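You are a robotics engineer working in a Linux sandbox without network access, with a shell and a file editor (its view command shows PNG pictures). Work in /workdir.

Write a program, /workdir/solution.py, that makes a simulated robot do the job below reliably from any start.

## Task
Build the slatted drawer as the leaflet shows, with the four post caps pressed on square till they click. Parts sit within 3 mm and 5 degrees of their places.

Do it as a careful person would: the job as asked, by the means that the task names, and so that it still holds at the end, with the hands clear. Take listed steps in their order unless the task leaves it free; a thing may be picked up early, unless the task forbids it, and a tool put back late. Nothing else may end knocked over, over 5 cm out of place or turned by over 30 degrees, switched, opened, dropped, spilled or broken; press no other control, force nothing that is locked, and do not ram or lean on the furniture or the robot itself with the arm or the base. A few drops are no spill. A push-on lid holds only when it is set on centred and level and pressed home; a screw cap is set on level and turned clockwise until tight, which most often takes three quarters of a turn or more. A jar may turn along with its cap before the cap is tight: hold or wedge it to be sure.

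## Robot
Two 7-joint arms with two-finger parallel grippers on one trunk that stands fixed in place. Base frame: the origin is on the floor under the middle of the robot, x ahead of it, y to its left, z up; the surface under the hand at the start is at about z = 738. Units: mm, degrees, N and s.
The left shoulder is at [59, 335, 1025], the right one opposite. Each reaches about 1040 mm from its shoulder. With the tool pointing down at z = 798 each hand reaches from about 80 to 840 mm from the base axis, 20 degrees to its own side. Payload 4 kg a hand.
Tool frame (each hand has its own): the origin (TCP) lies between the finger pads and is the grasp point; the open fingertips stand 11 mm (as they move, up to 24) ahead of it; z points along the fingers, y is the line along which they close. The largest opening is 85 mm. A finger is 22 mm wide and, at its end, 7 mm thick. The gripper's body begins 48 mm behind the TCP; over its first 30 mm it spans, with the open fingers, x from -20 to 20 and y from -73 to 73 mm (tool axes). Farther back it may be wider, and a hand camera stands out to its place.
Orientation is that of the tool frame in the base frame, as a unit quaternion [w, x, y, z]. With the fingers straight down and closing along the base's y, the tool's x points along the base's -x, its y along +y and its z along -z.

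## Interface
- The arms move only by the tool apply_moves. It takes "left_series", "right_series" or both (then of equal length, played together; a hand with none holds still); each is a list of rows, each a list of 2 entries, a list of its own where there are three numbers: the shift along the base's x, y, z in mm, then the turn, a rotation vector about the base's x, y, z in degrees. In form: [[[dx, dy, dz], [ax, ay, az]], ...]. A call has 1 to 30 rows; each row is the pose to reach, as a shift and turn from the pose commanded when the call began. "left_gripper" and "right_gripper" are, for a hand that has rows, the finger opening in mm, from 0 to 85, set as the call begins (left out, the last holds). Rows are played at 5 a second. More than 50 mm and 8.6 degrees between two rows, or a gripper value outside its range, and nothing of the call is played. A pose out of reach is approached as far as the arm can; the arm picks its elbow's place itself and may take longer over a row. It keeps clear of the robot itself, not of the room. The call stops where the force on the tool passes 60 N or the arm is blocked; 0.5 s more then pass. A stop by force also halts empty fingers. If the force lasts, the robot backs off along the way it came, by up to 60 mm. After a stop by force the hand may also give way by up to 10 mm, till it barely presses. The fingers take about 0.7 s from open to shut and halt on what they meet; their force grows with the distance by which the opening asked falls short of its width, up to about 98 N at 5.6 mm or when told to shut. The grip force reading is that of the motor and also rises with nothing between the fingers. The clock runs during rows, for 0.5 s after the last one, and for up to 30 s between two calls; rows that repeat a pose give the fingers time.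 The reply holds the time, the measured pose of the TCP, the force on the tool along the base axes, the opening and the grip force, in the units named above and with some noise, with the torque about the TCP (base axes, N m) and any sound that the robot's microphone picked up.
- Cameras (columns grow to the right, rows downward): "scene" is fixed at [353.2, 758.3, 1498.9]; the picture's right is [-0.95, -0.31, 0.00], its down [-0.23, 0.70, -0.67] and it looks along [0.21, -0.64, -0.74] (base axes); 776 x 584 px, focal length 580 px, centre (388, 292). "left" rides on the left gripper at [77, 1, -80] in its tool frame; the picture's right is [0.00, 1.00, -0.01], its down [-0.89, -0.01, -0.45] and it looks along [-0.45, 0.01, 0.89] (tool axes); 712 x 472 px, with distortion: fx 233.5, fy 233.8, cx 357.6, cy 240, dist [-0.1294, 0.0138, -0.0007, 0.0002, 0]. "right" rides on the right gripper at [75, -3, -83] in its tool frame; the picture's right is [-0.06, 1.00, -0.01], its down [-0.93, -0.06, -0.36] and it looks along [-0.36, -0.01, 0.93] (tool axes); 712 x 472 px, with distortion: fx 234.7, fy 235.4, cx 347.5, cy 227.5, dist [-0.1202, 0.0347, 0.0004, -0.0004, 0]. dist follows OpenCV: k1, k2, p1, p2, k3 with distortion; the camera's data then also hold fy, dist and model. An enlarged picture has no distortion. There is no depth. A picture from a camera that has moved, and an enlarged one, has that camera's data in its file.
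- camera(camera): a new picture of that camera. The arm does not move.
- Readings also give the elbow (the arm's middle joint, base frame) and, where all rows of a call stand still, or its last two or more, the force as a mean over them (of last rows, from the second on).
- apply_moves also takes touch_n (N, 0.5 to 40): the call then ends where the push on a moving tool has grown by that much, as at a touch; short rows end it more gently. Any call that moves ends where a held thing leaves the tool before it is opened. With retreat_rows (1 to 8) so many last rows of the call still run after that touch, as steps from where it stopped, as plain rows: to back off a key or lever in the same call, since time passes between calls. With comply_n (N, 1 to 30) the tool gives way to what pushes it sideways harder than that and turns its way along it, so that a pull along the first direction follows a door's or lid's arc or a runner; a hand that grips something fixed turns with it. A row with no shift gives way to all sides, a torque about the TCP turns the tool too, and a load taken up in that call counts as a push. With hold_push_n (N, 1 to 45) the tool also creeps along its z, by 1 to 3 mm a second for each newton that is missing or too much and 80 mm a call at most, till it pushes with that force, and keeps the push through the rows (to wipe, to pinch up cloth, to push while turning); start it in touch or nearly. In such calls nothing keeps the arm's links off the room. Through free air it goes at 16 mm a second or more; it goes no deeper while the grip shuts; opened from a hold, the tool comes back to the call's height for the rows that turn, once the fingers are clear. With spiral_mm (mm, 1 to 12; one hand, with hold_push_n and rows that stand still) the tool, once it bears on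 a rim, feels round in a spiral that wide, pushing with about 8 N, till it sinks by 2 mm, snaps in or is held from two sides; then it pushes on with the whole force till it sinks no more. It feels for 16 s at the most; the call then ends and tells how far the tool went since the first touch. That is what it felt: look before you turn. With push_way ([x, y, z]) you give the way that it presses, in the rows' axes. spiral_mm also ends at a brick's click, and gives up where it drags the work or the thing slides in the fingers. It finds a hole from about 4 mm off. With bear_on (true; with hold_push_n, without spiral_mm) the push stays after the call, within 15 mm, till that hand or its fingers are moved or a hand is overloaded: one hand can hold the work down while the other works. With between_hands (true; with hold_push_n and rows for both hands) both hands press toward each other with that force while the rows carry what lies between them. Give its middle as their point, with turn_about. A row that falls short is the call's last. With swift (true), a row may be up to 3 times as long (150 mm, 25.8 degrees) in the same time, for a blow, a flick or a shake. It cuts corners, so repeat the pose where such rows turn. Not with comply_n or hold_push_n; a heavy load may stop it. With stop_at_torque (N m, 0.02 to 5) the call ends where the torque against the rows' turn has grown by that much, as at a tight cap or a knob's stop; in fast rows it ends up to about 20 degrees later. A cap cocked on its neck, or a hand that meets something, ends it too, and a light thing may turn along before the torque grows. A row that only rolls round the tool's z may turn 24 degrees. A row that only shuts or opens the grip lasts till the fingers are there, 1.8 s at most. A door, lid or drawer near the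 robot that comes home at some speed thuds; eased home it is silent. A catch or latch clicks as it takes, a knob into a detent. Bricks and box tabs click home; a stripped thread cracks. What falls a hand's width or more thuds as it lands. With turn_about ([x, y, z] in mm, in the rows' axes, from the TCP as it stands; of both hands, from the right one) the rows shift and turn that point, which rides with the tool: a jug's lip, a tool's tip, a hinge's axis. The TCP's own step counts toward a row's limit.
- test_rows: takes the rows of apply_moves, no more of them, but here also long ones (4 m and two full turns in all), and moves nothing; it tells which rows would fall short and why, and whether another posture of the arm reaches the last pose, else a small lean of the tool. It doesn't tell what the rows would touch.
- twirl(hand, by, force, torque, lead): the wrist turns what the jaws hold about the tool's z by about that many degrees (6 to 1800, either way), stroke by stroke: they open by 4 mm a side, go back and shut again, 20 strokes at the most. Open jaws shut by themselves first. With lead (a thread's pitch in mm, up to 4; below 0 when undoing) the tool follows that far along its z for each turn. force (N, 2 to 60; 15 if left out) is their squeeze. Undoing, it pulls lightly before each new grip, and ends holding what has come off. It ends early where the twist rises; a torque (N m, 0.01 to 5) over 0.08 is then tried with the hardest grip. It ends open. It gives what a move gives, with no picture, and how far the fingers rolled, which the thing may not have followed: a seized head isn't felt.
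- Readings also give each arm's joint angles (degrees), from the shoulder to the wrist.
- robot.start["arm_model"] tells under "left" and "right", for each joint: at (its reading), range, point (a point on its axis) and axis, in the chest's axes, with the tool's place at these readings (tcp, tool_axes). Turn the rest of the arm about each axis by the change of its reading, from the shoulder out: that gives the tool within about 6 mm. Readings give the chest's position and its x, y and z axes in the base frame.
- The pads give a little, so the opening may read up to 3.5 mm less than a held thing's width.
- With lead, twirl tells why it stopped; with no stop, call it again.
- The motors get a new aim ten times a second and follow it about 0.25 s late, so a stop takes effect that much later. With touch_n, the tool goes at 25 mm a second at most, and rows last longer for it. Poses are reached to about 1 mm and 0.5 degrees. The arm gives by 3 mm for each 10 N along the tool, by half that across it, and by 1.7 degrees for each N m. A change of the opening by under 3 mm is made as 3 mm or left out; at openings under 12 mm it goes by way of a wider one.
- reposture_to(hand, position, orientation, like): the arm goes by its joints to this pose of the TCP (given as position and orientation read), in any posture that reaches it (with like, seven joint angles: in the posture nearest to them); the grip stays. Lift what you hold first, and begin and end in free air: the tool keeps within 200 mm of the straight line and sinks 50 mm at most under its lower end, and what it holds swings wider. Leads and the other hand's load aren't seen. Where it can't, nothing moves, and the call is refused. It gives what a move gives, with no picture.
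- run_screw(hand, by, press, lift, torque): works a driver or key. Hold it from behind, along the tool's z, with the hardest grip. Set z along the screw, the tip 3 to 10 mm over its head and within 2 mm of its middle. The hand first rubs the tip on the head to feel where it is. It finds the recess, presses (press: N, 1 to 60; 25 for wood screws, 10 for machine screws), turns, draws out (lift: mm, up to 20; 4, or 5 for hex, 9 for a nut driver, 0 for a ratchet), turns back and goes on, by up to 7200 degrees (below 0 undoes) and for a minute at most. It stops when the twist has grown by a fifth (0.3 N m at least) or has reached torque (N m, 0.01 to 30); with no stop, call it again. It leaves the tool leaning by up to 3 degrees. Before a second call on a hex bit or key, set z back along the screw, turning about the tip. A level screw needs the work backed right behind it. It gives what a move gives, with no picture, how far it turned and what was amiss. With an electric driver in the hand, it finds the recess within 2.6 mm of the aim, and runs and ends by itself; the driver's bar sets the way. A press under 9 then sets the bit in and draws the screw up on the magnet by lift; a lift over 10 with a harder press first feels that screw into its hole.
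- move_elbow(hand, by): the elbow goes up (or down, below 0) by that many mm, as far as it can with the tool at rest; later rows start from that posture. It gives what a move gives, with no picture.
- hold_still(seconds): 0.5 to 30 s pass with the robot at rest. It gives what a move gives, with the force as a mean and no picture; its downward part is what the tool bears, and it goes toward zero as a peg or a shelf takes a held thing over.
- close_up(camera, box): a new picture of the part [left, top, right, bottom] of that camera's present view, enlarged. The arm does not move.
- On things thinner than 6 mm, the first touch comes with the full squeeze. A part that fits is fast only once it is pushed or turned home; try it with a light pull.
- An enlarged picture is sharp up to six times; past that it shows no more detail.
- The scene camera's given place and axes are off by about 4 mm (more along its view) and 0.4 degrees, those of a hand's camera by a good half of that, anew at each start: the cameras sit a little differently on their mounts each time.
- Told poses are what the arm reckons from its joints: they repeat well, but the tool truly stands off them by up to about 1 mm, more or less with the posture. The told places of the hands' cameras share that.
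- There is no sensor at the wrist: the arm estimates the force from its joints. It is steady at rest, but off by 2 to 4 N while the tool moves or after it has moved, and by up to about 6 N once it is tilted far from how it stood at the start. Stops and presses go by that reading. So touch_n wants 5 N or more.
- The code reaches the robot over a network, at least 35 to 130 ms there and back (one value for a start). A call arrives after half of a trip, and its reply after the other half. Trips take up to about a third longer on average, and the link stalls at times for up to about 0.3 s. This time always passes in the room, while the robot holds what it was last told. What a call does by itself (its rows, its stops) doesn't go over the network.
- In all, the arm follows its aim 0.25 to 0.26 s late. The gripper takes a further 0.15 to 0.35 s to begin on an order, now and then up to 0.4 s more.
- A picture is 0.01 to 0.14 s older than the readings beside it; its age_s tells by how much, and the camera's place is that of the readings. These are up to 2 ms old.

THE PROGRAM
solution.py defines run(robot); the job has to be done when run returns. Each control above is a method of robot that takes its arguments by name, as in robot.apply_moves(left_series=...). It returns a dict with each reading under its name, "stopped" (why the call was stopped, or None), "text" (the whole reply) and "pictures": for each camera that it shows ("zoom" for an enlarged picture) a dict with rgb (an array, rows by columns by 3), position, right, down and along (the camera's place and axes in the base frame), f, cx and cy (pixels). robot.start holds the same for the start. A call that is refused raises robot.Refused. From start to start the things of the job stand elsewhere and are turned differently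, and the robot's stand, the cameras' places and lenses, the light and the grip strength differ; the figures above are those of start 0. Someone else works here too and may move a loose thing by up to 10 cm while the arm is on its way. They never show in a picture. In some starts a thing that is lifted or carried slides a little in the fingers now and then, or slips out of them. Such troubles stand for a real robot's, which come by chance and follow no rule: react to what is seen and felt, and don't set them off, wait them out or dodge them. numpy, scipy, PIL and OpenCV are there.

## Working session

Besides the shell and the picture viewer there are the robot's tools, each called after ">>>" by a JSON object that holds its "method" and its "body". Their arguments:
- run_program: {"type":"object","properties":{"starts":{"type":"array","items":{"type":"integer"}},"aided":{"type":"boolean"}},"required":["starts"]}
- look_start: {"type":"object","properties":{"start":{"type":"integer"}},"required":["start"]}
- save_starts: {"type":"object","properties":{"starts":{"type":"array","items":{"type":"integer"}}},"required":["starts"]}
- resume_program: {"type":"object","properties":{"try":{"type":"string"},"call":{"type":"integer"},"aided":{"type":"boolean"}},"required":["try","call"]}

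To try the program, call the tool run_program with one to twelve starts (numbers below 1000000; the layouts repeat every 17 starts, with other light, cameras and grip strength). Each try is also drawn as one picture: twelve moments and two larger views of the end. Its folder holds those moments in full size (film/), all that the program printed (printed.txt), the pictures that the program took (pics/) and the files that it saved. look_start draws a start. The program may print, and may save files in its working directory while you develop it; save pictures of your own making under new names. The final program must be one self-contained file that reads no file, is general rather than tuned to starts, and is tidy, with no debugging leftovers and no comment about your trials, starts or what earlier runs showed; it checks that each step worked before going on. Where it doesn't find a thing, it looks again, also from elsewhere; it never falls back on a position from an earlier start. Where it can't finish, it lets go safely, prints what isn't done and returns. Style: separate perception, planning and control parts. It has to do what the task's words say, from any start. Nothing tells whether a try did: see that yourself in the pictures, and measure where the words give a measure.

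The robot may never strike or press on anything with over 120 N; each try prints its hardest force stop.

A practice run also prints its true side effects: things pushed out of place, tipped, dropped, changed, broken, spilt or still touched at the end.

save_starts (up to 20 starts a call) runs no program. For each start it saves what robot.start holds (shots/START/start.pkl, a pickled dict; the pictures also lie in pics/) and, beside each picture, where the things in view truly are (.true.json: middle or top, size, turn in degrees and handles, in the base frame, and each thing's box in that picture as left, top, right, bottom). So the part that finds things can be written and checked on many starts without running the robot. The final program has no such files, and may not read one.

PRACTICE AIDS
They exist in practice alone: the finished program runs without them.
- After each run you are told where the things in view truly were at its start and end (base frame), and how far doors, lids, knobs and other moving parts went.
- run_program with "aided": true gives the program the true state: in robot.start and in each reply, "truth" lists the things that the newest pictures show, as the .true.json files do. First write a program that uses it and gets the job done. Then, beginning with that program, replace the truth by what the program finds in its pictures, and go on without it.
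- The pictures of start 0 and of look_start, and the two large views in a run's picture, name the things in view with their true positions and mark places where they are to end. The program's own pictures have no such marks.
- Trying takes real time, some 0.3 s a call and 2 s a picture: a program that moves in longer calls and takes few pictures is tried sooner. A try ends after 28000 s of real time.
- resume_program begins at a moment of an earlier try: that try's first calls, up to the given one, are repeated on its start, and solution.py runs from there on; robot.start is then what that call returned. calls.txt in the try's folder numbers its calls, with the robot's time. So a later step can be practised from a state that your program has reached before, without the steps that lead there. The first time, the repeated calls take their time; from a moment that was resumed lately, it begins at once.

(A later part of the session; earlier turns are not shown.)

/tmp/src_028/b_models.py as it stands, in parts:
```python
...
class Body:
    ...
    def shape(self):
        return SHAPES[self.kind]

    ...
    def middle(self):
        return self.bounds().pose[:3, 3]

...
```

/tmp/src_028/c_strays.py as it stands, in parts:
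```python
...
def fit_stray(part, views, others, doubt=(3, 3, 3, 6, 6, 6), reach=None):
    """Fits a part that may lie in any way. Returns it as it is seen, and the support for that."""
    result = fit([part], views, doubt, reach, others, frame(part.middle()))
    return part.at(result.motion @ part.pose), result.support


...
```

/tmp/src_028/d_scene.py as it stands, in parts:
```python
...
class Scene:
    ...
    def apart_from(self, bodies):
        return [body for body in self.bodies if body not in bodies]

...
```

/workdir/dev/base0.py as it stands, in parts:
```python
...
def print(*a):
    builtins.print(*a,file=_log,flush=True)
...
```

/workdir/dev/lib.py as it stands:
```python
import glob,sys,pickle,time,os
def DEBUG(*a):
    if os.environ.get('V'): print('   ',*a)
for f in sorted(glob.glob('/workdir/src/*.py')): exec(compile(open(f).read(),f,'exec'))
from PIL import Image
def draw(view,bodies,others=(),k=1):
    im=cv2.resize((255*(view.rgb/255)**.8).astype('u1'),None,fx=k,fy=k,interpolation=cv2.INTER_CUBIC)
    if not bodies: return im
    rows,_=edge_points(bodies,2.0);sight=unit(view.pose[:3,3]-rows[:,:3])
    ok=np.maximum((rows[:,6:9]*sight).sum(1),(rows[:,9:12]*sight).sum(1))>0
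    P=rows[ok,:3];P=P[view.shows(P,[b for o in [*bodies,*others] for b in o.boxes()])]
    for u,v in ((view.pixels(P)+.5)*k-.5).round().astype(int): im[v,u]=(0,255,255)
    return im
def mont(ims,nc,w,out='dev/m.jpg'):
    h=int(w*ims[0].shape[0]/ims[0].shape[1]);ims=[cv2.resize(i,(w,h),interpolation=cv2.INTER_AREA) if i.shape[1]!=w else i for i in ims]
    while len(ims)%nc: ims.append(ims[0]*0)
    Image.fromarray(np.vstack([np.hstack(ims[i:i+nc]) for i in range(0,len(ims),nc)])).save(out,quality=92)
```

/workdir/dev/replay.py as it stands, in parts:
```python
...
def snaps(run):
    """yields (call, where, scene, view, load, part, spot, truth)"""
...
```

>>> {"method": "run_program", "body": {"starts": [276,281,282,283,284,285,287,274], "aided": true}}

```text
start 276: the program ran to its end; ended at 1299 s after 649 calls; force stops 0; side effects: none; picture: runs/029_start276/film.png
truly, at the start (base frame, mm): drawer bottom middle [390.0, -53.0, 752.0], turned -92.0 degrees; corner post middle [492.0, -258.0, 809.0], turned -13.0 degrees; corner post middle [478.0, -318.0, 809.0], turned -103.0 degrees; corner post middle [464.0, -377.0, 809.0], turned 171.0 degrees; corner post middle [449.0, -437.0, 809.0], turned -16.0 degrees; long slat middle [319.0, 236.0, 779.0], turned 85.0 degrees; long slat middle [355.0, 233.0, 779.0], turned 85.0 degrees; long slat middle [391.0, 230.0, 779.0], turned -95.0 degrees; long slat middle [427.0, 226.0, 779.0], turned 85.0 degrees; short slat middle [519.0, 246.0, 779.0], turned 82.0 degrees; short slat middle [554.0, 241.0, 779.0], turned 82.0 degrees; short slat middle [590.0, 235.0, 779.0], turned 82.0 degrees; short slat middle [626.0, 230.0, 779.0], turned 82.0 degrees; divider middle [661.0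, 225.0, 806.0], turned 82.0 degrees; post cap middle [302.0, -359.0, 750.0], turned 94.0 degrees; post cap middle [257.0, -265.0, 750.0], turned -178.0 degrees
truly, at the end (base frame, mm): drawer bottom middle [384.0, -52.0, 752.0], turned -95.0 degrees; corner post middle [299.0, -168.0, 807.0], turned -5.0 degrees; corner post middle [468.0, 63.0, 807.0], turned 176.0 degrees; corner post middle [320.0, 76.0, 807.0], turned -95.0 degrees; corner post middle [447.0, -181.0, 807.0], turned 85.0 degrees; long slat middle [458.0, -59.0, 833.0], turned 85.0 degrees; long slat middle [458.0, -58.0, 786.0], turned 85.0 degrees; long slat middle [310.0, -47.0, 833.0], turned -95.0 degrees; long slat middle [310.0, -46.0, 786.0], turned 85.0 degrees; short slat middle [374.0, -174.0, 786.0], turned 175.0 degrees; short slat middle [394.0, 69.0, 786.0], turned 175.0 degrees; short slat middle [373.0, -174.0, 833.0], turned -5.0 degrees; short slat middle [394.0, 69.0, 833.0], turned 175.0 degrees; divider middle [384.0, -52.0, 795.0], turned 175.0 degrees; post cap middle [468.0, 63.0, 865.0], turned 86.0 degrees; post cap middle [299.0, -168.0, 865.0], turned -95.0 degrees
The drawer is built, and all four caps have clicked.

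start 281: the program ran to its end; ended at 1501 s after 770 calls; force stops 0; side effects: none; picture: runs/029_start281/film.png
truly, at the start (base frame, mm): drawer bottom middle [572.0, 83.0, 746.0], turned -96.0 degrees; corner post middle [604.0, -214.0, 798.0], turned 127.0 degrees; corner post middle [637.0, -260.0, 798.0], turned 34.0 degrees; corner post middle [670.0, -305.0, 798.0], turned 122.0 degrees; corner post middle [704.0, -351.0, 798.0], turned 132.0 degrees; long slat middle [409.0, 439.0, 771.0], turned 81.0 degrees; long slat middle [442.0, 434.0, 771.0], turned 81.0 degrees; long slat middle [475.0, 429.0, 771.0], turned 81.0 degrees; long slat middle [508.0, 424.0, 771.0], turned 81.0 degrees; short slat middle [612.0, 401.0, 771.0], turned 77.0 degrees; short slat middle [644.0, 394.0, 771.0], turned 77.0 degrees; short slat middle [677.0, 386.0, 771.0], turned -104.0 degrees; short slat middle [709.0, 379.0, 771.0], turned 77.0 degrees; divider middle [741.0, 372.0, 795.0], turned 77.0 degrees; post cap middle [678.0, -19.0, 744.0], turned -102.0 degrees; post cap middle [440.0, -238.0, 744.0], turned 63.0 degrees
truly, at the end (base frame, mm): drawer bottom middle [572.0, 84.0, 746.0], turned -96.0 degrees; corner post middle [651.0, 188.0, 796.0], turned 174.0 degrees; corner post middle [629.0, -35.0, 796.0], turned 84.0 degrees; corner post middle [493.0, -21.0, 796.0], turned -6.0 degrees; corner post middle [515.0, 202.0, 796.0], turned -96.0 degrees; long slat middle [640.0, 77.0, 821.0], turned 84.0 degrees; long slat middle [504.0, 90.0, 777.0], turned 84.0 degrees; long slat middle [504.0, 91.0, 821.0], turned -96.0 degrees; long slat middle [640.0, 77.0, 777.0], turned 84.0 degrees; short slat middle [583.0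, 195.0, 777.0], turned 174.0 degrees; short slat middle [561.0, -28.0, 777.0], turned -6.0 degrees; short slat middle [561.0, -28.0, 821.0], turned -6.0 degrees; short slat middle [583.0, 195.0, 821.0], turned 174.0 degrees; divider middle [572.0, 84.0, 786.0], turned -6.0 degrees; post cap middle [629.0, -35.0, 850.0], turned 174.0 degrees; post cap middle [515.0, 202.0, 850.0], turned 85.0 degrees
The drawer is built, and all four caps have clicked.

start 282: the program ran to its end; ended at 1386 s after 719 calls; force stops 0; side effects: none; picture: runs/029_start282/film.png
truly, at the start (base frame, mm): drawer bottom middle [583.0, 39.0, 746.0], turned -102.0 degrees; corner post middle [639.0, -201.0, 796.0], turned -20.0 degrees; corner post middle [625.0, -254.0, 796.0], turned -15.0 degrees; corner post middle [610.0, -306.0, 796.0], turned 159.0 degrees; corner post middle [596.0, -359.0, 796.0], turned -109.0 degrees; long slat middle [382.0, 342.0, 770.0], turned 82.0 degrees; long slat middle [414.0, 338.0, 770.0], turned 82.0 degrees; long slat middle [446.0, 333.0, 770.0], turned 82.0 degrees; long slat middle [477.0, 329.0, 770.0], turned 82.0 degrees; short slat middle [600.0, 335.0, 770.0], turned 97.0 degrees; short slat middle [632.0, 339.0, 770.0], turned 97.0 degrees; short slat middle [664.0, 343.0, 770.0], turned 97.0 degrees; short slat middle [695.0, 346.0, 770.0], turned 97.0 degrees; divider middle [727.0, 350.0, 793.0], turned 97.0 degrees; post cap middle [434.0, 76.0, 744.0], turned -145.0 degrees; post cap middle [739.0, -440.0, 744.0], turned 173.0 degrees
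truly, at the end (base frame, mm): drawer bottom middle [583.0, 38.0, 746.0], turned -101.0 degrees; corner post middle [498.0, -57.0, 794.0], turned -11.0 degrees; corner post middle [538.0, 156.0, 794.0], turned -100.0 degrees; corner post middle [667.0, 131.0, 794.0], turned 170.0 degrees; corner post middle [627.0, -81.0, 794.0], turned 79.0 degrees; long slat middle [647.0, 25.0, 818.0], turned 79.0 degrees; long slat middle [518.0, 49.0, 818.0], turned -101.0 degrees; long slat middle [518.0, 50.0, 776.0], turned 79.0 degrees; long slat middle [648.0, 25.0, 776.0], turned 79.0 degrees; short slat middle [563.0, -69.0, 776.0], turned 169.0 degrees; short slat middle [603.0, 144.0, 776.0], turned 169.0 degrees; short slat middle [562.0, -69.0, 818.0], turned 170.0 degrees; short slat middle [603.0, 144.0, 818.0], turned -11.0 degrees; divider middle [583.0, 37.0, 784.0], turned -11.0 degrees; post cap middle [667.0, 131.0, 846.0], turned -100.0 degrees; post cap middle [498.0, -57.0, 846.0], turned 169.0 degrees
The drawer is built, and all four caps have clicked.

start 283: the program ran to its end; ended at 1002 s after 518 calls; force stops 0; side effects: none; picture: runs/029_start283/film.png
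truly, at the start (base frame, mm): drawer bottom middle [535.0, 277.0, 757.0], turned 4.0 degrees; corner post middle [704.0, 62.0, 810.0], turned -116.0 degrees; corner post middle [682.0, 7.0, 810.0], turned 71.0 degrees; corner post middle [660.0, -47.0, 810.0], turned -22.0 degrees; corner post middle [638.0, -101.0, 810.0], turned 68.0 degrees; long slat middle [287.0, 513.0, 782.0], turned 88.0 degrees; long slat middle [321.0, 511.0, 782.0], turned 88.0 degrees; long slat middle [356.0, 510.0, 782.0], turned 88.0 degrees; long slat middle [390.0, 509.0, 782.0], turned 88.0 degrees; short slat middle [534.0, 452.0, 782.0], turned 106.0 degrees; short slat middle [567.0, 462.0, 782.0], turned 106.0 degrees; short slat middle [600.0, 471.0, 782.0], turned 106.0 degrees; short slat middle [633.0, 480.0, 782.0], turned 106.0 degrees; divider middle [665.0, 490.0, 807.0], turned 106.0 degrees; post cap middle [360.0, 83.0, 755.0], turned 159.0 degrees; post cap middle [415.0, -148.0, 755.0], turned 89.0 degrees
truly, at the end (base frame, mm): drawer bottom middle [536.0, 276.0, 757.0], turned 3.0 degrees; corner post middle [648.0, 353.0, 808.0], turned -177.0 degrees; corner post middle [656.0, 212.0, 808.0], turned 93.0 degrees; corner post middle [416.0, 340.0, 808.0], turned -87.0 degrees; corner post middle [424.0, 199.0, 808.0], turned 3.0 degrees; long slat middle [287.0, 513.0, 782.0], turned 88.0 degrees; long slat middle [321.0, 511.0, 782.0], turned 88.0 degrees; long slat middle [541.0, 205.0, 788.0], turned 3.0 degrees; long slat middle [532.0, 346.0, 788.0], turned 3.0 degrees; short slat middle [652.0, 283.0, 788.0], turned 93.0 degrees; short slat middle [420.0, 270.0, 788.0], turned -87.0 degrees; short slat middle [619.0, 439.0, 782.0], turned 118.0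 degrees; short slat middle [650.0, 455.0, 782.0], turned 118.0 degrees; divider middle [590.0, 538.0, 752.0], turned 45.0 degrees; post cap middle [360.0, 83.0, 755.0], turned 159.0 degrees; post cap middle [415.0, -148.0, 755.0], turned 89.0 degrees
Not done: the left hand's grip failed. Not in place: 1 x divider, 2 x long slat, 2 x short slat, 4 x post cap

start 284: the program ran to its end; ended at 1387 s after 694 calls; force stops 0; side effects: none; picture: runs/029_start284/film.png
truly, at the start (base frame, mm): drawer bottom middle [448.0, 116.0, 750.0], turned -5.0 degrees; corner post middle [532.0, -189.0, 801.0], turned -10.0 degrees; corner post middle [522.0, -245.0, 801.0], turned -100.0 degrees; corner post middle [512.0, -300.0, 801.0], turned -102.0 degrees; corner post middle [502.0, -355.0, 801.0], turned 82.0 degrees; long slat middle [426.0, 353.0, 774.0], turned 115.0 degrees; long slat middle [455.0, 367.0, 774.0], turned 115.0 degrees; long slat middle [485.0, 381.0, 774.0], turned 115.0 degrees; long slat middle [515.0, 395.0, 774.0], turned 115.0 degrees; short slat middle [613.0, 349.0, 774.0], turned 105.0 degrees; short slat middle [645.0, 357.0, 774.0], turned 105.0 degrees; short slat middle [677.0, 366.0, 774.0], turned 105.0 degrees; short slat middle [708.0, 374.0, 774.0], turned 105.0 degrees; divider middle [740.0, 383.0, 799.0], turned 105.0 degrees; post cap middle [512.0, -436.0, 748.0], turned -17.0 degrees; post cap middle [403.0, -69.0, 748.0], turned -146.0 degrees
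truly, at the end (base frame, mm): drawer bottom middle [448.0, 113.0, 750.0], turned -5.0 degrees; corner post middle [565.0, 171.0, 800.0], turned 175.0 degrees; corner post middle [330.0, 55.0, 800.0], turned -6.0 degrees; corner post middle [553.0, 36.0, 800.0], turned 86.0 degrees; corner post middle [343.0, 191.0, 800.0], turned -95.0 degrees; long slat middle [454.0, 181.0, 824.0], turned 175.0 degrees; long slat middle [454.0, 181.0, 780.0], turned 175.0 degrees; long slat middle [442.0, 45.0, 780.0], turned 175.0 degrees; long slat middle [442.0, 45.0, 824.0], turned 175.0 degrees; short slat middle [336.0, 123.0, 780.0], turned -95.0 degrees; short slat middle [559.0, 103.0, 780.0], turned -95.0 degrees; short slat middle [336.0, 123.0, 824.0], turned -95.0 degrees; short slat middle [559.0, 104.0, 824.0], turned -95.0 degrees; divider middle [448.0, 113.0, 789.0], turned 85.0 degrees; post cap middle [330.0, 55.0, 853.0], turned 175.0 degrees; post cap middle [343.0, 191.0, 853.0], turned -5.0 degrees
The drawer is built, and all four caps have clicked.

start 285: the program ran to its end; ended at 1432 s after 703 calls; force stops 0; side effects: none; picture: runs/029_start285/film.png
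truly, at the start (base frame, mm): drawer bottom middle [593.0, -23.0, 758.0], turned 71.0 degrees; corner post middle [566.0, -225.0, 809.0], turned -26.0 degrees; corner post middle [544.0, -276.0, 809.0], turned 160.0 degrees; corner post middle [522.0, -326.0, 809.0], turned -21.0 degrees; corner post middle [500.0, -377.0, 809.0], turned 155.0 degrees; long slat middle [507.0, 300.0, 782.0], turned 78.0 degrees; long slat middle [539.0, 293.0, 782.0], turned -101.0 degrees; long slat middle [570.0, 287.0, 782.0], turned 78.0 degrees; long slat middle [602.0, 280.0, 782.0], turned 78.0 degrees; short slat middle [732.0, 251.0, 782.0], turned -101.0 degrees; short slat middle [764.0, 245.0, 782.0], turned 79.0 degrees; short slat middle [795.0, 239.0, 782.0], turned 79.0 degrees; short slat middle [827.0, 232.0, 782.0], turned 79.0 degrees; divider middle [859.0, 226.0, 806.0], turned 79.0 degrees; post cap middle [658.0, -217.0, 756.0], turned -154.0 degrees; post cap middle [487.0, -449.0, 756.0], turned -122.0 degrees
truly, at the end (base frame, mm): drawer bottom middle [592.0, -23.0, 758.0], turned 72.0 degrees; corner post middle [495.0, -106.0, 807.0], turned -18.0 degrees; corner post middle [621.0, -148.0, 807.0], turned 72.0 degrees; corner post middle [563.0, 102.0, 807.0], turned -108.0 degrees; corner post middle [690.0, 60.0, 807.0], turned 161.0 degrees; long slat middle [656.0, -43.0, 788.0], turned 72.0 degrees; long slat middle [529.0, -1.0, 788.0], turned 72.0 degrees; long slat middle [529.0, -2.0, 831.0], turned 72.0 degrees; long slat middle [656.0, -43.0, 831.0], turned -108.0 degrees; short slat middle [626.0, 81.0, 788.0], turned 162.0 degrees; short slat middle [559.0, -127.0, 788.0], turned -18.0 degrees; short slat middle [627.0, 81.0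, 831.0], turned -18.0 degrees; short slat middle [558.0, -126.0, 831.0], turned -18.0 degrees; divider middle [592.0, -23.0, 796.0], turned 162.0 degrees; post cap middle [495.0, -106.0, 859.0], turned -108.0 degrees; post cap middle [621.0, -148.0, 859.0], turned -108.0 degrees
The drawer is built, and all four caps have clicked.

start 287: the program ran to its end; ended at 1134 s after 568 calls; force stops 0; side effects: none; picture: runs/029_start287/film.png
truly, at the start (base frame, mm): drawer bottom middle [596.0, -92.0, 745.0], turned -2.0 degrees; corner post middle [555.0, -307.0, 801.0], turned -93.0 degrees; corner post middle [552.0, -368.0, 801.0], turned -93.0 degrees; corner post middle [549.0, -429.0, 801.0], turned -3.0 degrees; corner post middle [546.0, -491.0, 801.0], turned 88.0 degrees; long slat middle [504.0, 216.0, 772.0], turned 66.0 degrees; long slat middle [537.0, 201.0, 772.0], turned 66.0 degrees; long slat middle [570.0, 187.0, 772.0], turned 66.0 degrees; long slat middle [603.0, 173.0, 772.0], turned 66.0 degrees; short slat middle [645.0, 107.0, 772.0], turned 82.0 degrees; short slat middle [680.0, 101.0, 772.0], turned 82.0 degrees; short slat middle [716.0, 96.0, 772.0], turned 82.0 degrees; short slat middle [751.0, 91.0, 772.0], turned 82.0 degrees; divider middle [787.0, 86.0, 799.0], turned 82.0 degrees; post cap middle [736.0, -411.0, 743.0], turned -162.0 degrees; post cap middle [544.0, -573.0, 743.0], turned 56.0 degrees
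truly, at the end (base frame, mm): drawer bottom middle [597.0, -92.0, 745.0], turned -3.0 degrees; corner post middle [722.0, -24.0, 799.0], turned 177.0 degrees; corner post middle [715.0, -172.0, 799.0], turned 87.0 degrees; corner post middle [472.0, -160.0, 799.0], turned -3.0 degrees; corner post middle [479.0, -12.0, 799.0], turned -93.0 degrees; long slat middle [594.0, -167.0, 778.0], turned -3.0 degrees; long slat middle [601.0, -18.0, 778.0], turned 177.0 degrees; long slat middle [601.0, -18.0, 826.0], turned 177.0 degrees; long slat middle [594.0, -167.0, 826.0], turned 177.0 degrees; short slat middle [718.0, -98.0, 778.0], turned 87.0 degrees; short slat middle [475.0, -86.0, 778.0], turned 87.0 degrees; short slat middle [475.0, -86.0, 826.0], turned 87.0 degrees; short slat middle [718.0, -98.0, 826.0], turned -93.0 degrees; divider middle [597.0, -93.0, 788.0], turned -93.0 degrees; post cap middle [472.0, -160.0, 858.0], turned -3.0 degrees; post cap middle [479.0, -12.0, 858.0], turned 177.0 degrees
The drawer is built, and all four caps have clicked.

start 274: the program ran to its end; ended at 1241 s after 589 calls; force stops 0; side effects: none; picture: runs/029_start274/film.png
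truly, at the start (base frame, mm): drawer bottom middle [443.0, 229.0, 745.0], turned -73.0 degrees; corner post middle [592.0, 51.0, 802.0], turned 178.0 degrees; corner post middle [594.0, -11.0, 802.0], turned 6.0 degrees; corner post middle [597.0, -73.0, 802.0], turned 2.0 degrees; corner post middle [599.0, -135.0, 802.0], turned 92.0 degrees; long slat middle [313.0, 510.0, 772.0], turned 89.0 degrees; long slat middle [350.0, 510.0, 772.0], turned 89.0 degrees; long slat middle [386.0, 509.0, 772.0], turned 89.0 degrees; long slat middle [422.0, 509.0, 772.0], turned 89.0 degrees; short slat middle [542.0, 537.0, 772.0], turned -47.0 degrees; short slat middle [568.0, 562.0, 772.0], turned 134.0 degrees; short slat middle [594.0, 588.0, 772.0], turned 134.0 degrees; short slat middle [621.0, 613.0, 772.0], turned 134.0 degrees; divider middle [647.0, 638.0, 799.0], turned 134.0 degrees; post cap middle [660.0, 174.0, 742.0], turned 105.0 degrees; post cap middle [747.0, -44.0, 742.0], turned -153.0 degrees
truly, at the end (base frame, mm): drawer bottom middle [444.0, 227.0, 745.0], turned -72.0 degrees; corner post middle [336.0, 322.0, 800.0], turned -73.0 degrees; corner post middle [553.0, 133.0, 800.0], turned 108.0 degrees; corner post middle [478.0, 368.0, 800.0], turned -162.0 degrees; corner post middle [410.0, 87.0, 800.0], turned 17.0 degrees; long slat middle [373.0, 205.0, 827.0], turned -72.0 degrees; long slat middle [516.0, 250.0, 827.0], turned 108.0 degrees; long slat middle [516.0, 250.0, 778.0], turned -72.0 degrees; long slat middle [373.0, 205.0, 778.0], turned -72.0 degrees; short slat middle [482.0, 110.0, 778.0], turned 18.0 degrees; short slat middle [407.0, 345.0, 778.0], turned -162.0 degrees; short slat middle [482.0, 110.0, 827.0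], turned 18.0 degrees; short slat middle [407.0, 345.0, 827.0], turned -162.0 degrees; divider middle [445.0, 227.0, 788.0], turned 18.0 degrees; post cap middle [478.0, 368.0, 859.0], turned -162.0 degrees; post cap middle [336.0, 322.0, 859.0], turned -73.0 degrees
The drawer is built, and all four caps have clicked.
```

```bash
cd /workdir; for r in runs/029_*; do echo "== ${r##*/} $(grep END $r/log.txt | cut -c16-)"; grep TROUBLE $r/log.txt | cut -c1-100; done; awk '/INDUCED/{p=1} p' runs/029_start283/log.txt | grep -E "TROUBLE|!|admit|pick up|close in|DRAG|dragged|gripped|level|stray" | cut -c1-170 | head -50
```

```text
== 029_start274 cpu 139 n=15 worst shift 2.6 corner post yaw 1 corner post tilt 180 short slat
188  413.3 TROUBLE INDUCED fall of a divider at 5/11
304  642.8 TROUBLE INDUCED fall of a long slat at 11/27
389  828.7 TROUBLE INDUCED fall of a short slat at 9/14
== 029_start276 cpu 194 n=15 worst shift 1.8 corner post yaw 1 corner post tilt 180 short slat
 94  187.5 TROUBLE INDUCED fall of a corner post at 5/19
287  593.0 TROUBLE INDUCED fall of a short slat at 13/18
335  694.2 TROUBLE a short slat lay where the fingers could not close on it
384  795.3 TROUBLE a short slat lay where the fingers could not close on it
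514 1065.9 TROUBLE INDUCED fall of a post cap at 3/17
== 029_start281 cpu 228 n=15 worst shift 1.7 corner post yaw 1 post cap tilt 180 long slat
135  265.6 TROUBLE INDUCED fall of a long slat at 9/15
256  542.0 TROUBLE INDUCED fall of a short slat at 8/18
329  680.5 TROUBLE INDUCED fall of a divider at 4/10
382  772.4 TROUBLE the left hand's grip failed
434  864.1 TROUBLE the left hand's grip failed
488  960.2 TROUBLE the left hand's grip failed
540 1046.2 TROUBLE the left hand's grip failed
== 029_start282 cpu 182 n=15 worst shift 2.6 corner post yaw 1 corner post tilt 180 short slat
 90  177.1 TROUBLE a corner post slipped out of the right hand
135  248.3 TROUBLE INDUCED fall of a corner post at 11/20
326  636.8 TROUBLE INDUCED fall of a long slat at 7/12
399  793.4 TROUBLE INDUCED fall of a short slat at 7/14
454  896.5 TROUBLE a short slat slipped out of the left hand
541 1075.1 TROUBLE a divider slipped out of the left hand
630 1226.6 TROUBLE a post cap is not where it was seen
== 029_start283 cpu 168 n=15 worst shift 363.5 post cap yaw 85 long slat tilt 90 divider
151  307.2 TROUBLE INDUCED fall of a short slat at 5/10
253  516.1 TROUBLE INDUCED fall of a divider at 6/10
304  615.4 TROUBLE a divider lay where the fingers could not close on it
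360  712.8 TROUBLE the left hand's grip failed
413  811.1 TROUBLE the left hand's grip failed
465  906.0 TROUBLE the left hand's grip failed
517  996.7 TROUBLE the left hand's grip failed
== 029_start284 cpu 177 n=15 worst shift 1.8 corner post yaw 1 corner post tilt 0 corner post
 81  164.4 TROUBLE INDUCED fall of a corner post at 11/20
223  454.9 TROUBLE INDUCED fall of a long slat at 3/13
410  847.0 TROUBLE a divider slipped out of the left hand
459  934.0 TROUBLE a divider lay where the fingers could not close on it
550 1118.5 TROUBLE INDUCED fall of a post cap at 6/23
== 029_start285 cpu 169 n=15 worst shift 2.0 short slat yaw 1 corner post tilt 0 corner post
 59  106.6 TROUBLE the drawer bottom is not where it was seen
107  182.8 TROUBLE the left hand did not get where it was sent
198  362.4 TROUBLE INDUCED fall of a corner post at 5/19
346  671.9 TROUBLE INDUCED fall of a long slat at 2/12
438  884.5 TROUBLE INDUCED fall of a divider at 5/10
== 029_start287 cpu 124 n=15 worst shift 1.7 corner post yaw 0 corner post tilt 180 short slat
195  398.4 TROUBLE INDUCED fall of a divider at 2/11
298  611.0 TROUBLE INDUCED fall of a short slat at 2/11
428  887.1 TROUBLE INDUCED fall of a post cap at 8/20
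151  307.2 TROUBLE INDUCED fall of a short slat at 5/10
186  352.1   stray short slat 0.35 55 err(1.0 0.8 1.4, 0.4 tilt 55)
186  352.1   stray short slat 0.05 4 at(570 343 787, 3)
195  386.6   stray short slat 0.32 125 err(1.3 0.9 2.0, 0.2 tilt 55)
195  386.6   level [0.93 0.26]
195  386.6   admit short slat 0.93 55 err(1.3 0.9 2.0, 0.2 tilt 55)
195  386.6   pick up short slat left 7.5 legs 0 width 8 lean 40 15
199  401.7   close in short slat 0.96 [-0.1 -0.6 0.9 | 0.4 -0.4 -0.1] err(2.2 0.6 -1.0, 0.2 tilt 55) err(1.9 -0.2 -0.3, -0.2 tilt 55) 
202  407.5   gripped 8.1 8.0 47.8 [0.7, 1.1, 0.3]
220  447.2   gripped 8.1 8.0 47.9 [-0.6, -1.1, 1.0]
234  474.9   gripped 8.1 8.0 48.2 [0.4, 0.2, 0.5]
249  507.5   gripped 8.1 8.0 47.5 [0.7, -0.3, 1.5]
252  514.3    ! apply_moves heard: thud
253  516.1 TROUBLE INDUCED fall of a divider at 6/10
289  561.5   stray divider 0.45 114 err(-0.5 1.2 -0.4, -0.5 tilt 110)
298  591.1   stray divider 0.41 111 err(0.7 0.3 -0.4, -0.4 tilt 110)
298  591.1   level [0.95 0.61]
298  591.1   admit divider 0.95 112 err(0.5 0.3 -0.9, -0.3 tilt 110)
298  591.1 DRAG left [480. 439. 794.] [476. 592. 794.] 13 0
302  613.0   dragged True [  0.   1. -14.] [-2.2, -1.4, 5.2]
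304  615.4 TROUBLE a divider lay where the fingers could not close on it
340  659.6   stray divider 0.44 91 err(0.0 2.3 -2.8, 0.1 tilt 90)
342  676.4    ! reposture_to 
350  689.8   stray divider 0.55 91 err(0.2 0.8 -1.3, 0.2 tilt 90)
350  689.8   level [0.99 0.97]
350  689.8   admit divider 0.97 90 err(0.2 1.1 0.2, 0.2 tilt 90)
350  689.8   pick up divider left 5.1 legs 2 width 75 lean 0 19
354  702.0   close in divider 0.89 [-4.2 -0.6 0.7 | -0.4 1.4 -0.0] err(1.1 0.0 -0.2, 0.2 tilt 90) err(-2.8 -0.4 1.8, 0.2 tilt 90) 
357  707.9    ! apply_moves stopped in row 1 (left hand): the held thing left the tool; the commanded pose is now the measured one
357  707.9   gripped 0.0 75.2 38.2 [-1.7, -0.4, 5.0]
360  712.8 TROUBLE the left hand's grip failed
379  741.7    ! reposture_to 
395  759.0   stray divider 0.16 88 err(0.2 2.9 -3.7, -0.3 tilt 90)
404  787.2   stray divider 0.54 90 err(0.3 0.9 -1.5, -0.3 tilt 90)
404  787.2   level [0.99 0.99]
404  787.2   admit divider 0.99 90 err(0.3 0.4 0.2, -0.3 tilt 90)
404  787.2   pick up divider left 5.1 legs 2 width 75 lean 0 19
408  799.7   close in divider 0.87 [-3.7 -0.2 1.1 | 0.3 0.5 0.1] err(0.5 0.2 -0.2, -0.3 tilt 90) err(-3.1 -0.2 1.4, -0.5 tilt 90) 
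411  806.6   gripped 0.0 75.2 37.5 [0.2, -0.9, 25.3]
413  811.1 TROUBLE the left hand's grip failed
447  854.7   stray divider 0.14 89 err(-11.2 6.1 -3.7, -0.3 tilt 90)
456  884.7   stray divider 0.53 90 err(0.5 1.4 -0.9, -0.4 tilt 90)
456  884.7   level [0.97 0.99]
456  884.7   admit divider 0.99 90 err(0.4 1.4 0.2, -0.4 tilt 90)
456  884.7   pick up divider left 5.1 legs 2 width 75 lean 0 10
460  896.0   close in divider 0.88 [-4.0 -0.4 0.4 | 0.0 1.5 -0.0] err(1.4 0.1 -0.2, -0.4 tilt 90) err(-2.2 -0.3 1.6, -0.4 tilt 90) 
463  902.0    ! apply_moves stopped in row 1 (left hand): the held thing left the tool; the commanded pose is now the measured one
463  902.0   gripped 28.4 75.2 7.8 [-0.1, -0.7, 5.0]
465  906.0 TROUBLE the left hand's grip failed
499  946.9   stray divider 0.31 89 err(0.6 1.7 -2.1, -0.0 tilt 90)
```

View /workdir/runs/029_start283/film.png

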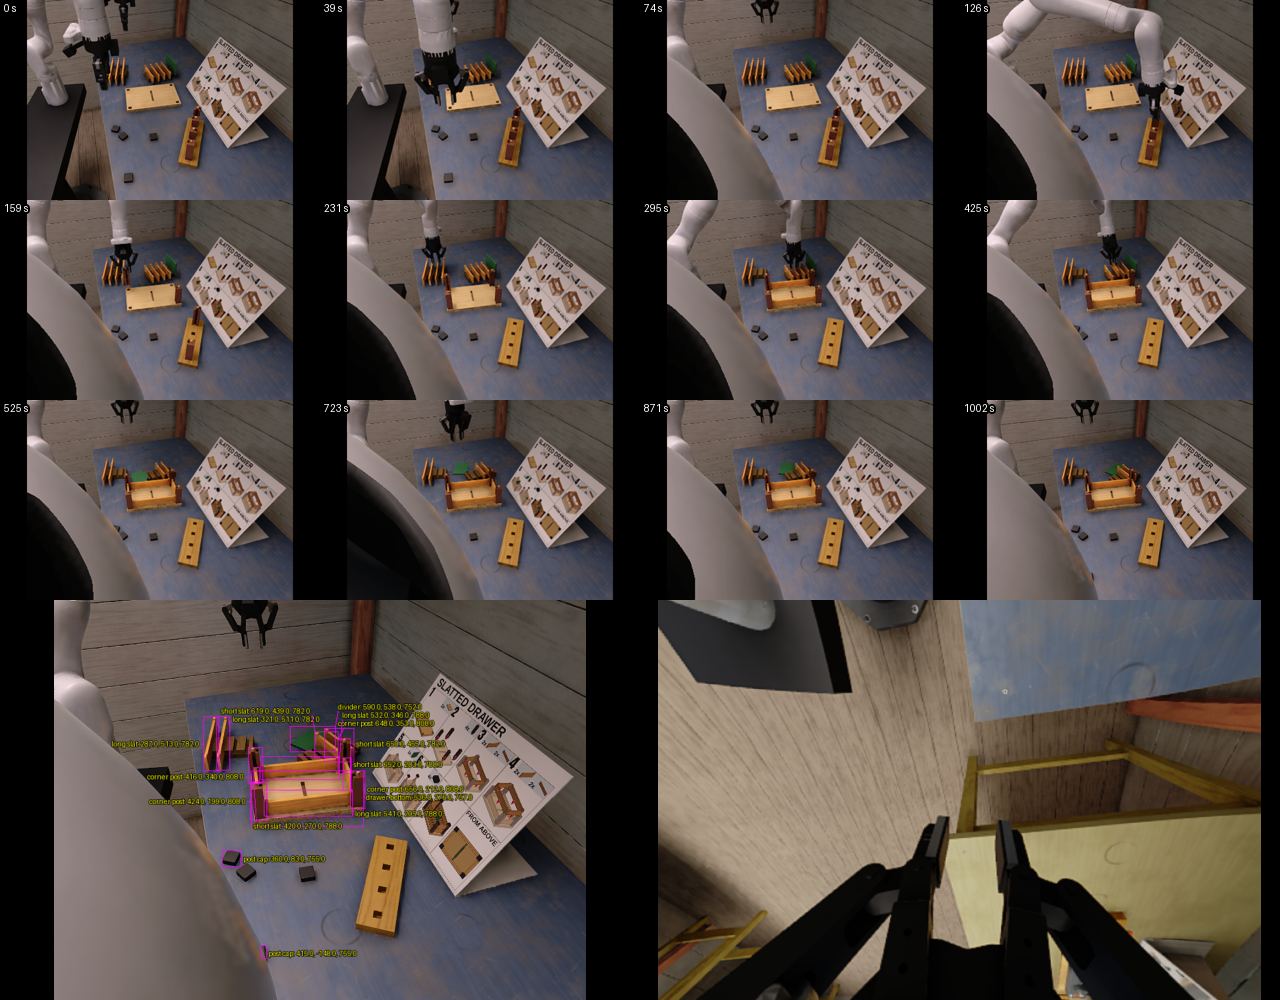

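```bash
cd /workdir && for r in runs/0[12]*; do awk -v r=${r##*/} '/pick up divider/{p=$0; sub(/.*pick up divider/,"",p); c=""; ev=""} p&&/close in/&&c==""{c=$0; sub(/.*close in divider/,"",c)} p&&/!/{ev=ev "!"} p&&/gripped/{g=$0; sub(/.*gripped/,"",g); print r,$1,p,"|",c,ev,"|",g; p=""}' $r/log.txt; done | sed -E 's/ tilt / t/g; s/legs/L/; s/width/w/' | cut -c1-230
```

```text
016_start0 408  left 3.1 L 1 w 71 lean 1 30 |  0.99 [0.3 0.3 0.2 | 1.0 -0.2 -0.1] err(-0.0 -0.1 0.9, 0.2 t90) err(0.2 0.1 0.8, 0.2 t90)   |  71.0 71.0 93.9 [0.4, 1.4, 2.0]
017_start13 342  left 3.9 L 1 w 71 lean 25 8 |  0.98 [-0.1 0.6 0.4 | 0.4 -0.6 0.1] err(0.2 -0.0 1.8, 0.2 t65) err(-0.0 0.4 1.6, -0.1 t65)   |  71.3 70.9 31.5 [0.2, 0.5, 1.5]
017_start7 403  left 1.1 L 0 w 8 lean 44 75 |  1.0 [0.3 0.3 0.5 | 0.1 -0.3 0.1] err(0.6 -0.0 -0.4, 0.3 t43) err(0.7 0.1 0.1, 0.5 t43)   |  7.5 7.5 39.0 [-1.7, 2.1, -0.3]
017_start8 311  left 8.8 L 1 w 76 lean 15 4 |  1.0 [-0.6 -0.2 -0.7 | 0.1 0.4 -0.3] err(0.6 -0.8 0.1, -0.6 t90) err(0.2 -0.8 -0.2, -0.4 t90)   |  75.8 75.6 30.7 [-0.6, 0.6, 1.6]
017_start8 364  left 7.6 L 1 w 76 lean 1 12 |  0.99 [-0.3 0.0 -0.1 | 0.5 0.2 -0.1] err(-0.1 -0.8 -0.0, 0.3 t90) err(-0.4 -0.7 0.1, 0.5 t90)   |  75.8 75.6 30.9 [0.7, 0.2, 3.2]
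017_start8 435  right 2.6 L 1 w 76 lean 0 32 |  0.96 [-0.1 -0.2 1.2 | -0.5 -0.1 0.1] err(-0.1 0.5 -0.4, 0.2 t90) err(-0.2 0.5 0.9, 0.2 t90)   |  75.8 75.6 30.7 [-2.1, 1.0, 0.1]
018_start2 98  left 5.1 L 2 w 80 lean 0 4 |  0.86 [0.8 0.2 0.8 | 0.4 -0.3 0.2] err(0.1 -0.3 -0.2, 0.2 t90) err(0.9 -0.4 0.2, -0.1 t90)   |  80.4 79.9 59.9 [-1.3, -2.9, 3.6]
021_start3 201  left 65.8 L 1 w 76 lean 45 1 |  1.0 [-0.8 0.8 1.4 | 0.3 0.1 0.3] err(0.9 -0.7 0.8, 0.0 t90) err(0.1 -0.1 2.2, 0.0 t90)   |  76.0 75.7 42.1 [2.7, -1.1, 0.4]
029_start274 240  left 6.2 L 2 w 79 lean 0 48 |  0.99 [0.3 0.5 1.9 | 0.0 -0.1 0.1] err(-0.3 0.5 -0.5, 0.4 t90) err(-0.0 0.8 1.3, 0.3 t90)   |  80.5 79.4 19.6 [-2.0, -0.4, 2.9]
029_start281 380  left 5.2 L 1 w 73 lean 0 8 |  0.91 [-3.0 0.6 -0.1 | 0.3 1.3 0.2] at(537 567 741, -8) at(534 567 740, -8)   |  0.0 72.6 22.0 [1.8, 2.1, 20.0]
029_start281 432  left 5.2 L 1 w 73 lean 0 19 |  0.92 [-3.4 0.3 0.5 | 0.3 1.2 0.2] at(548 595 741, -13) at(545 595 740, -13)  ! |  0.0 72.6 26.1 [1.1, 1.8, 1.7]
029_start281 486  left 5.2 L 1 w 73 lean 0 20 |  0.89 [-3.5 0.2 1.0 | 0.3 1.0 0.1] at(554 608 741, -14) at(551 609 740, -14)  ! |  0.0 72.6 23.4 [-0.7, 1.8, 5.0]
029_start281 538  left 5.2 L 1 w 73 lean 0 20 |  0.91 [-3.0 0.5 -0.2 | 0.1 1.3 0.2] at(568 639 741, 162) at(565 639 740, 162)   |  0.0 72.6 21.9 [0.4, 0.0, 16.6]
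029_start281 590  left 5.2 L 1 w 73 lean 0 20 |  1.0 [-0.1 0.1 0.1 | -0.5 -0.4 -0.1] at(578 657 741, -23) at(578 657 741, -23)   |  72.8 72.6 31.3 [2.4, 0.4, 0.1]
029_start283 357  left 5.1 L 2 w 75 lean 0 19 |  0.89 [-4.2 -0.6 0.7 | -0.4 1.4 -0.0] err(1.1 0.0 -0.2, 0.2 t90) err(-2.8 -0.4 1.8, 0.2 t90)  ! |  0.0 75.2 38.2 [-1.7, -0.4, 5.0]
029_start283 411  left 5.1 L 2 w 75 lean 0 19 |  0.87 [-3.7 -0.2 1.1 | 0.3 0.5 0.1] err(0.5 0.2 -0.2, -0.3 t90) err(-3.1 -0.2 1.4, -0.5 t90)   |  0.0 75.2 37.5 [0.2, -0.9, 25.3]
029_start283 463  left 5.1 L 2 w 75 lean 0 10 |  0.88 [-4.0 -0.4 0.4 | 0.0 1.5 -0.0] err(1.4 0.1 -0.2, -0.4 t90) err(-2.2 -0.3 1.6, -0.4 t90)  ! |  28.4 75.2 7.8 [-0.1, -0.7, 5.0]
029_start283 515  left 5.5 L 2 w 75 lean 0 4 |  0.86 [-4.1 -0.6 0.9 | -0.6 -0.1 0.0] err(0.7 -0.2 -0.2, -0.1 t90) err(-3.4 -0.7 0.6, -0.1 t90)  ! |  0.0 75.2 38.5 [-0.3, -0.6, 0.5]
029_start284 510  left 6.5 L 1 w 73 lean 0 7 |  0.98 [-0.2 0.2 0.6 | -0.3 -0.6 -0.2] err(0.4 0.1 -0.1, 0.1 t90) err(0.1 0.1 1.0, 0.3 t90)   |  72.8 72.5 25.7 [1.4, -0.4, 0.7]
029_start285 489  left 5.2 L 1 w 71 lean 20 5 |  0.98 [0.1 0.1 0.2 | -0.4 -0.3 -0.0] err(0.5 -0.3 -0.7, 0.4 t110) err(0.6 -0.1 -0.8, 0.3 t110)   |  71.3 71.0 68.4 [1.6, -0.1, 0.5]
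029_start287 246  left 31.3 L 1 w 79 lean 30 3 |  1.0 [-0.5 0.0 1.1 | -0.1 -0.2 0.0] err(-0.3 -0.0 -0.0, -0.1 t90) err(-0.9 0.0 0.9, -0.1 t90)   |  79.2 79.0 21.3 [-0.4, 0.0, -0.4]
```

```bash
cd /workdir && cat dev/replay.py; grep -n "close in" runs/029_start283/log.txt | cut -c1-60; sed -n '350,360p' runs/029_start283/calls.txt | cut -c1-150
```

```text
# usage: replay.py RUN [call numbers to draw,...]  -> re-runs src against the taped replies
exec(open('/workdir/dev/lib.py').read())
_t=open('/workdir/dev/tail.py').read();exec(_t[:_t.index('_run = run')])
def load_tape(run):
    T=[];f=open(f'/workdir/runs/{run}/tape.pkl','rb')
    while True:
        try: T.append(pickle.load(f))
        except EOFError: return T
def decode(r):
    r=dict(r);r['pictures']={k:dict(p,rgb=cv2.imdecode(p['rgb'],1)) for k,p in r['pictures'].items()};return r
class End(BaseException): pass
class Fake:
    class Refused(Exception): pass
    def __init__(s,run): s.T=load_tape(run);s.start=decode(s.T[0][2]);s.i=0;_state['n']=0;s.stop=len(s.T)-1
    def __getattr__(s,name):
        def call(**kw):
            s.i+=1
            if s.i>s.stop: raise End('tape ended')
            n,k,r=s.T[s.i]
            if n!=name: raise End(f'diverged at {s.i}: {n} vs {name}')
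            if isinstance(r,str): raise s.Refused(r)
            note(n,k,r);return decode(r)
        return call
IMS=[];WANT=set()
def SHOW(views,bodies,motion,screens=()):
    if _state['n'] in WANT:
        for v in views[:2]:
            K=float(os.environ.get('K',1));bb=[b.at(motion@b.pose) for b in bodies];im=draw(v,bb,screens,K)
            if K>1:
                u,w=np.int32(np.array(eval(os.environ.get('C','(356,200)')))*K);im=im[max(w-237,0):,max(u-356,0):]
            c=np.zeros((475,712,3),'u1');im=im[:475,:712];c[:im.shape[0],:im.shape[1]]=im;cv2.putText(c,'%d %s'%(_state['n'],bodies[0].kind),(5,20),0,.7,(255,0,0),2);IMS.append(c)
    return ''
_log=sys.stdout if os.environ.get('V') or sys.argv[0].endswith('replay.py') else open(os.devnull,'w')
if sys.argv[0].endswith('replay.py'):
    R=Fake(sys.argv[1]);WANT=set(eval(sys.argv[2]+',')) if len(sys.argv)>2 else set()
    if WANT: R.stop=max(WANT)
    B=Builder(R)
    try: B.build()
    except (End,Trouble) as e: print('END',e)
    if IMS: mont(IMS,min(len(IMS),3 if len(IMS)!=4 else 2),600 if len(IMS)>4 else 712)
def mkview(r,c,tool,gap):
    v=View(decode(r)['pictures']['zoom'],Mount(c),[b.placed(tool) for b in finger_boxes(gap)]);v.tool=tool;return v
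def snaps(run):
    """yields (call, where, scene, view, load, part, spot, truth)"""
    from types import SimpleNamespace as NS
    for i,(n,k,r) in enumerate(load_tape(run)):
        if n!='close_up' or isinstance(r,str) or not r.get('snap') or k['camera']=='scene': continue
        s=r['snap'];S=Scene();S.table,S.scale,S.outline=s['table'],s['scale'],s['outline'];S.bodies=[Body(*b[:3]) for b in s['bodies']]
        sp=lambda t:t and Spot(t[0],None if t[1] is None else S.bodies[t[1]],t[2],t[3])
        for b,t in zip(S.bodies,s['bodies']):
            b.spot=sp(t[3])
            if t[4]: S.built[b.spot]=b
            if b.kind==BOTTOM: S.bottom=b
        c,l,tool,gap=s['hands'][k['camera']];_state['truth']=r.get('truth') or [];_state['n']=i
        yield NS(i=i,where=s['where'],S=S,side=k['camera'],tool=tool,mk=lambda r=r,c=c,tool=tool,gap=gap:mkview(r,c,tool,gap),gap=gap,load=l and Body(*l,S.scale),part=None if s['part'] is None else S.bodies[s['part']],spot=sp(s['spot']),truth=r.get('truth'),raw=s)
195:199  401.7   close in short slat 0.96 [-0.1 -0.6 0.9 | 0
362:354  702.0   close in divider 0.89 [-4.2 -0.6 0.7 | -0.4
430:408  799.7   close in divider 0.87 [-3.7 -0.2 1.1 | 0.3 
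496:460  896.0   close in divider 0.88 [-4.0 -0.4 0.4 | 0.0 
563:512  987.0   close in divider 0.86 [-4.1 -0.6 0.9 | -0.6
350 689.9 s close_up
351 700.6 s apply_moves
352 700.7 s close_up
353 702.0 s apply_moves
354 702.1 s close_up
355 703.2 s apply_moves
356 706.0 s apply_moves
357 707.9 s apply_moves
358 710.3 s apply_moves
359 711.7 s apply_moves
360 712.8 s apply_moves
```

```bash
cd /workdir && cat dev/lib.py | head -40; cat > dev/t31.py <<'E'
exec(open('/workdir/dev/replay.py').read())
ims=[]
for run,calls in (('029_start283',(352,354)),('029_start281',(375,377))):
    ss=[s for s in snaps(run) if s.i in calls]
    views=[s.mk() for s in ss]; s=ss[-1]; part=s.part
    seen,sup=fit_stray(part,views,s.S.apart_from([part]),(3,3,3,2,2,2),(8,8,8,0,0,0))
    seen2,sup2=fit_stray(part,views,s.S.apart_from([part]),(3,3,3,2,2,2))
    print(sup,sup2,seen.middle()-part.middle(),seen2.middle()-part.middle())
    for v in views:
        im=draw(v,[seen],(),1); c=np.zeros((475,712,3),'u1');im=im[:475,:712];c[:im.shape[0],:im.shape[1]]=im; ims.append(c)
mont(ims,2,712)
E
OMP_NUM_THREADS=1 python3 dev/t31.py
```

```text
import glob,sys,pickle,time,os
def DEBUG(*a):
    if os.environ.get('V'): print('   ',*a)
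for f in sorted(glob.glob('/workdir/src/*.py')): exec(compile(open(f).read(),f,'exec'))
from PIL import Image
def draw(view,bodies,others=(),k=1):
    im=cv2.resize((255*(view.rgb/255)**.8).astype('u1'),None,fx=k,fy=k,interpolation=cv2.INTER_CUBIC)
    if not bodies: return im
    rows,_=edge_points(bodies,2.0);sight=unit(view.pose[:3,3]-rows[:,:3])
    ok=np.maximum((rows[:,6:9]*sight).sum(1),(rows[:,9:12]*sight).sum(1))>0
    P=rows[ok,:3];P=P[view.shows(P,[b for o in [*bodies,*others] for b in o.boxes()])]
    for u,v in ((view.pixels(P)+.5)*k-.5).round().astype(int): im[v,u]=(0,255,255)
    return im
def mont(ims,nc,w,out='dev/m.jpg'):
    h=int(w*ims[0].shape[0]/ims[0].shape[1]);ims=[cv2.resize(i,(w,h),interpolation=cv2.INTER_AREA) if i.shape[1]!=w else i for i in ims]
    while len(ims)%nc: ims.append(ims[0]*0)
    Image.fromarray(np.vstack([np.hstack(ims[i:i+nc]) for i in range(0,len(ims),nc)])).save(out,quality=92)
0.8926517841218791 0.9164803321445275 [-1.12407208 -3.73047143 -1.94128737] [-0.73042518 -0.79764844 -1.21745696]
0.91237238688733 0.8612874468227395 [-2.75100944  0.07933663 -1.16375026] [-0.12738496 -0.30546705 -0.75504867]
```

View /workdir/dev/m.jpg

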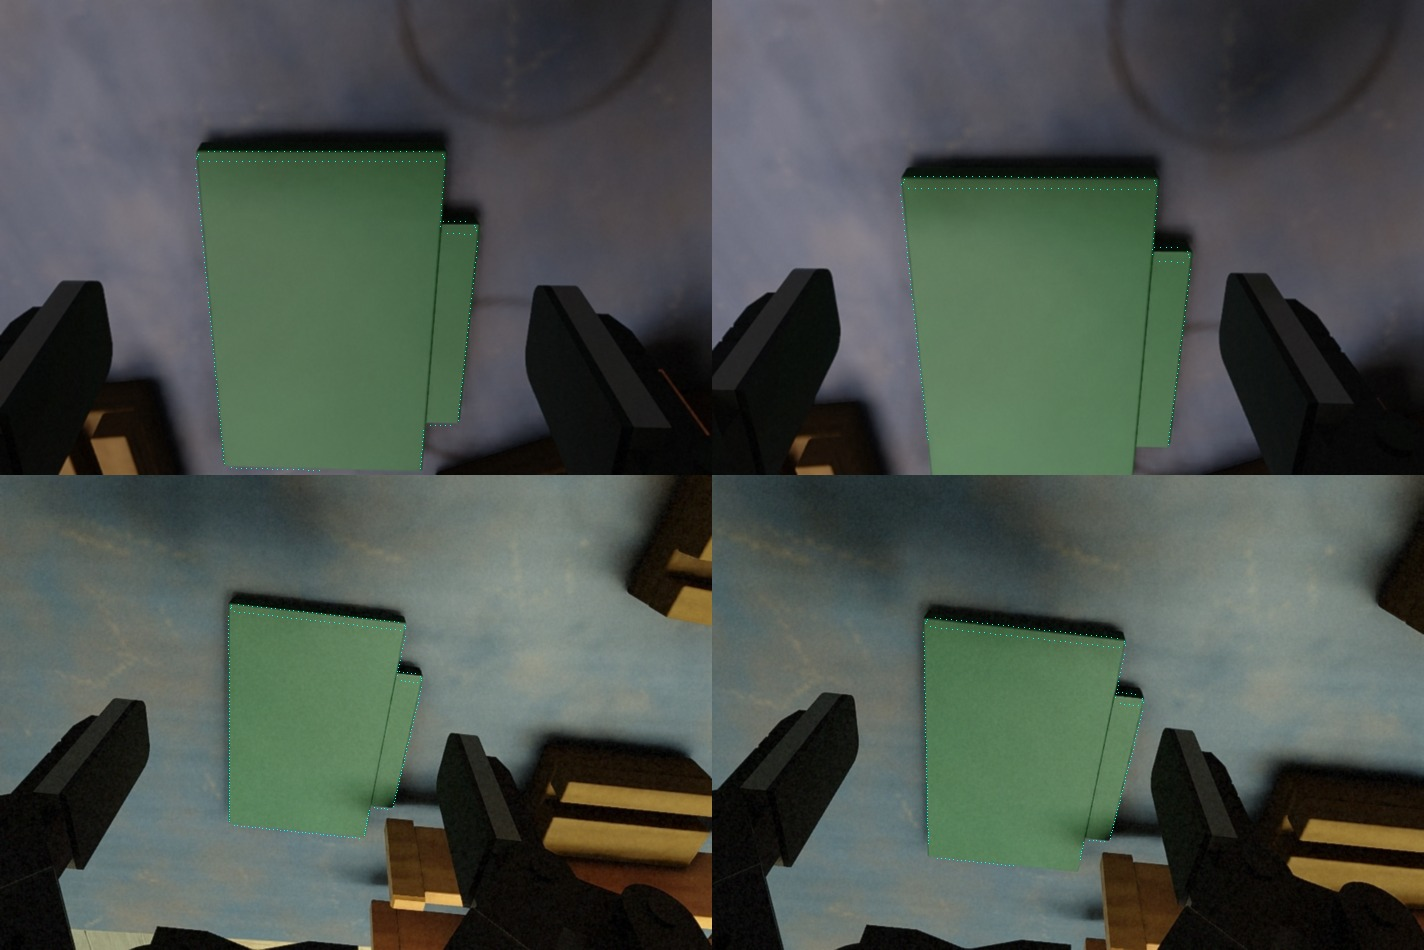

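```bash
cd /workdir && awk '$1>=50 && $1<=150' runs/029_start285/log.txt | grep -vE "confirm|lengthwise|find |^ +(drawer|corner|long|short|divider|leaflet|post )|hole" | cut -c1-260 | head -40; sed -n '54,60p;103,108p' runs/029_start285/calls.txt
```

```text
 56   96.3    ! reposture_to 
 59  106.6 TROUBLE the drawer bottom is not where it was seen
 93  147.0 leaflet 0.83 [0.87 0.98 1.   0.84 0.82] 0.99 59.8
106  181.8    ! apply_moves left hand out of reach, approached as far as the arm can: row 8 (row 8: the arm would meet the other arm; short by 8.0 mm and 8.0 degrees)
107  182.8    ! apply_moves left hand out of reach, approached as far as the arm can: row 2 (row 2: the arm would meet the other arm; short by 8.0 mm and 7.0 degrees)
107  182.8 TROUBLE the left hand did not get where it was sent
141  224.2 leaflet 0.73 [0.86 0.99 0.97 0.85 0.86] 0.97 60.1
54 87.6 s close_up
55 93.5 s apply_moves
56 96.3 s reposture_to
57 100.7 s apply_moves
58 100.8 s close_up
59 106.6 s apply_moves
60 111.2 s apply_moves
103 173.9 s apply_moves
104 179.5 s apply_moves
105 179.6 s close_up
106 181.8 s apply_moves
107 182.8 s apply_moves
108 188.6 s apply_moves
```

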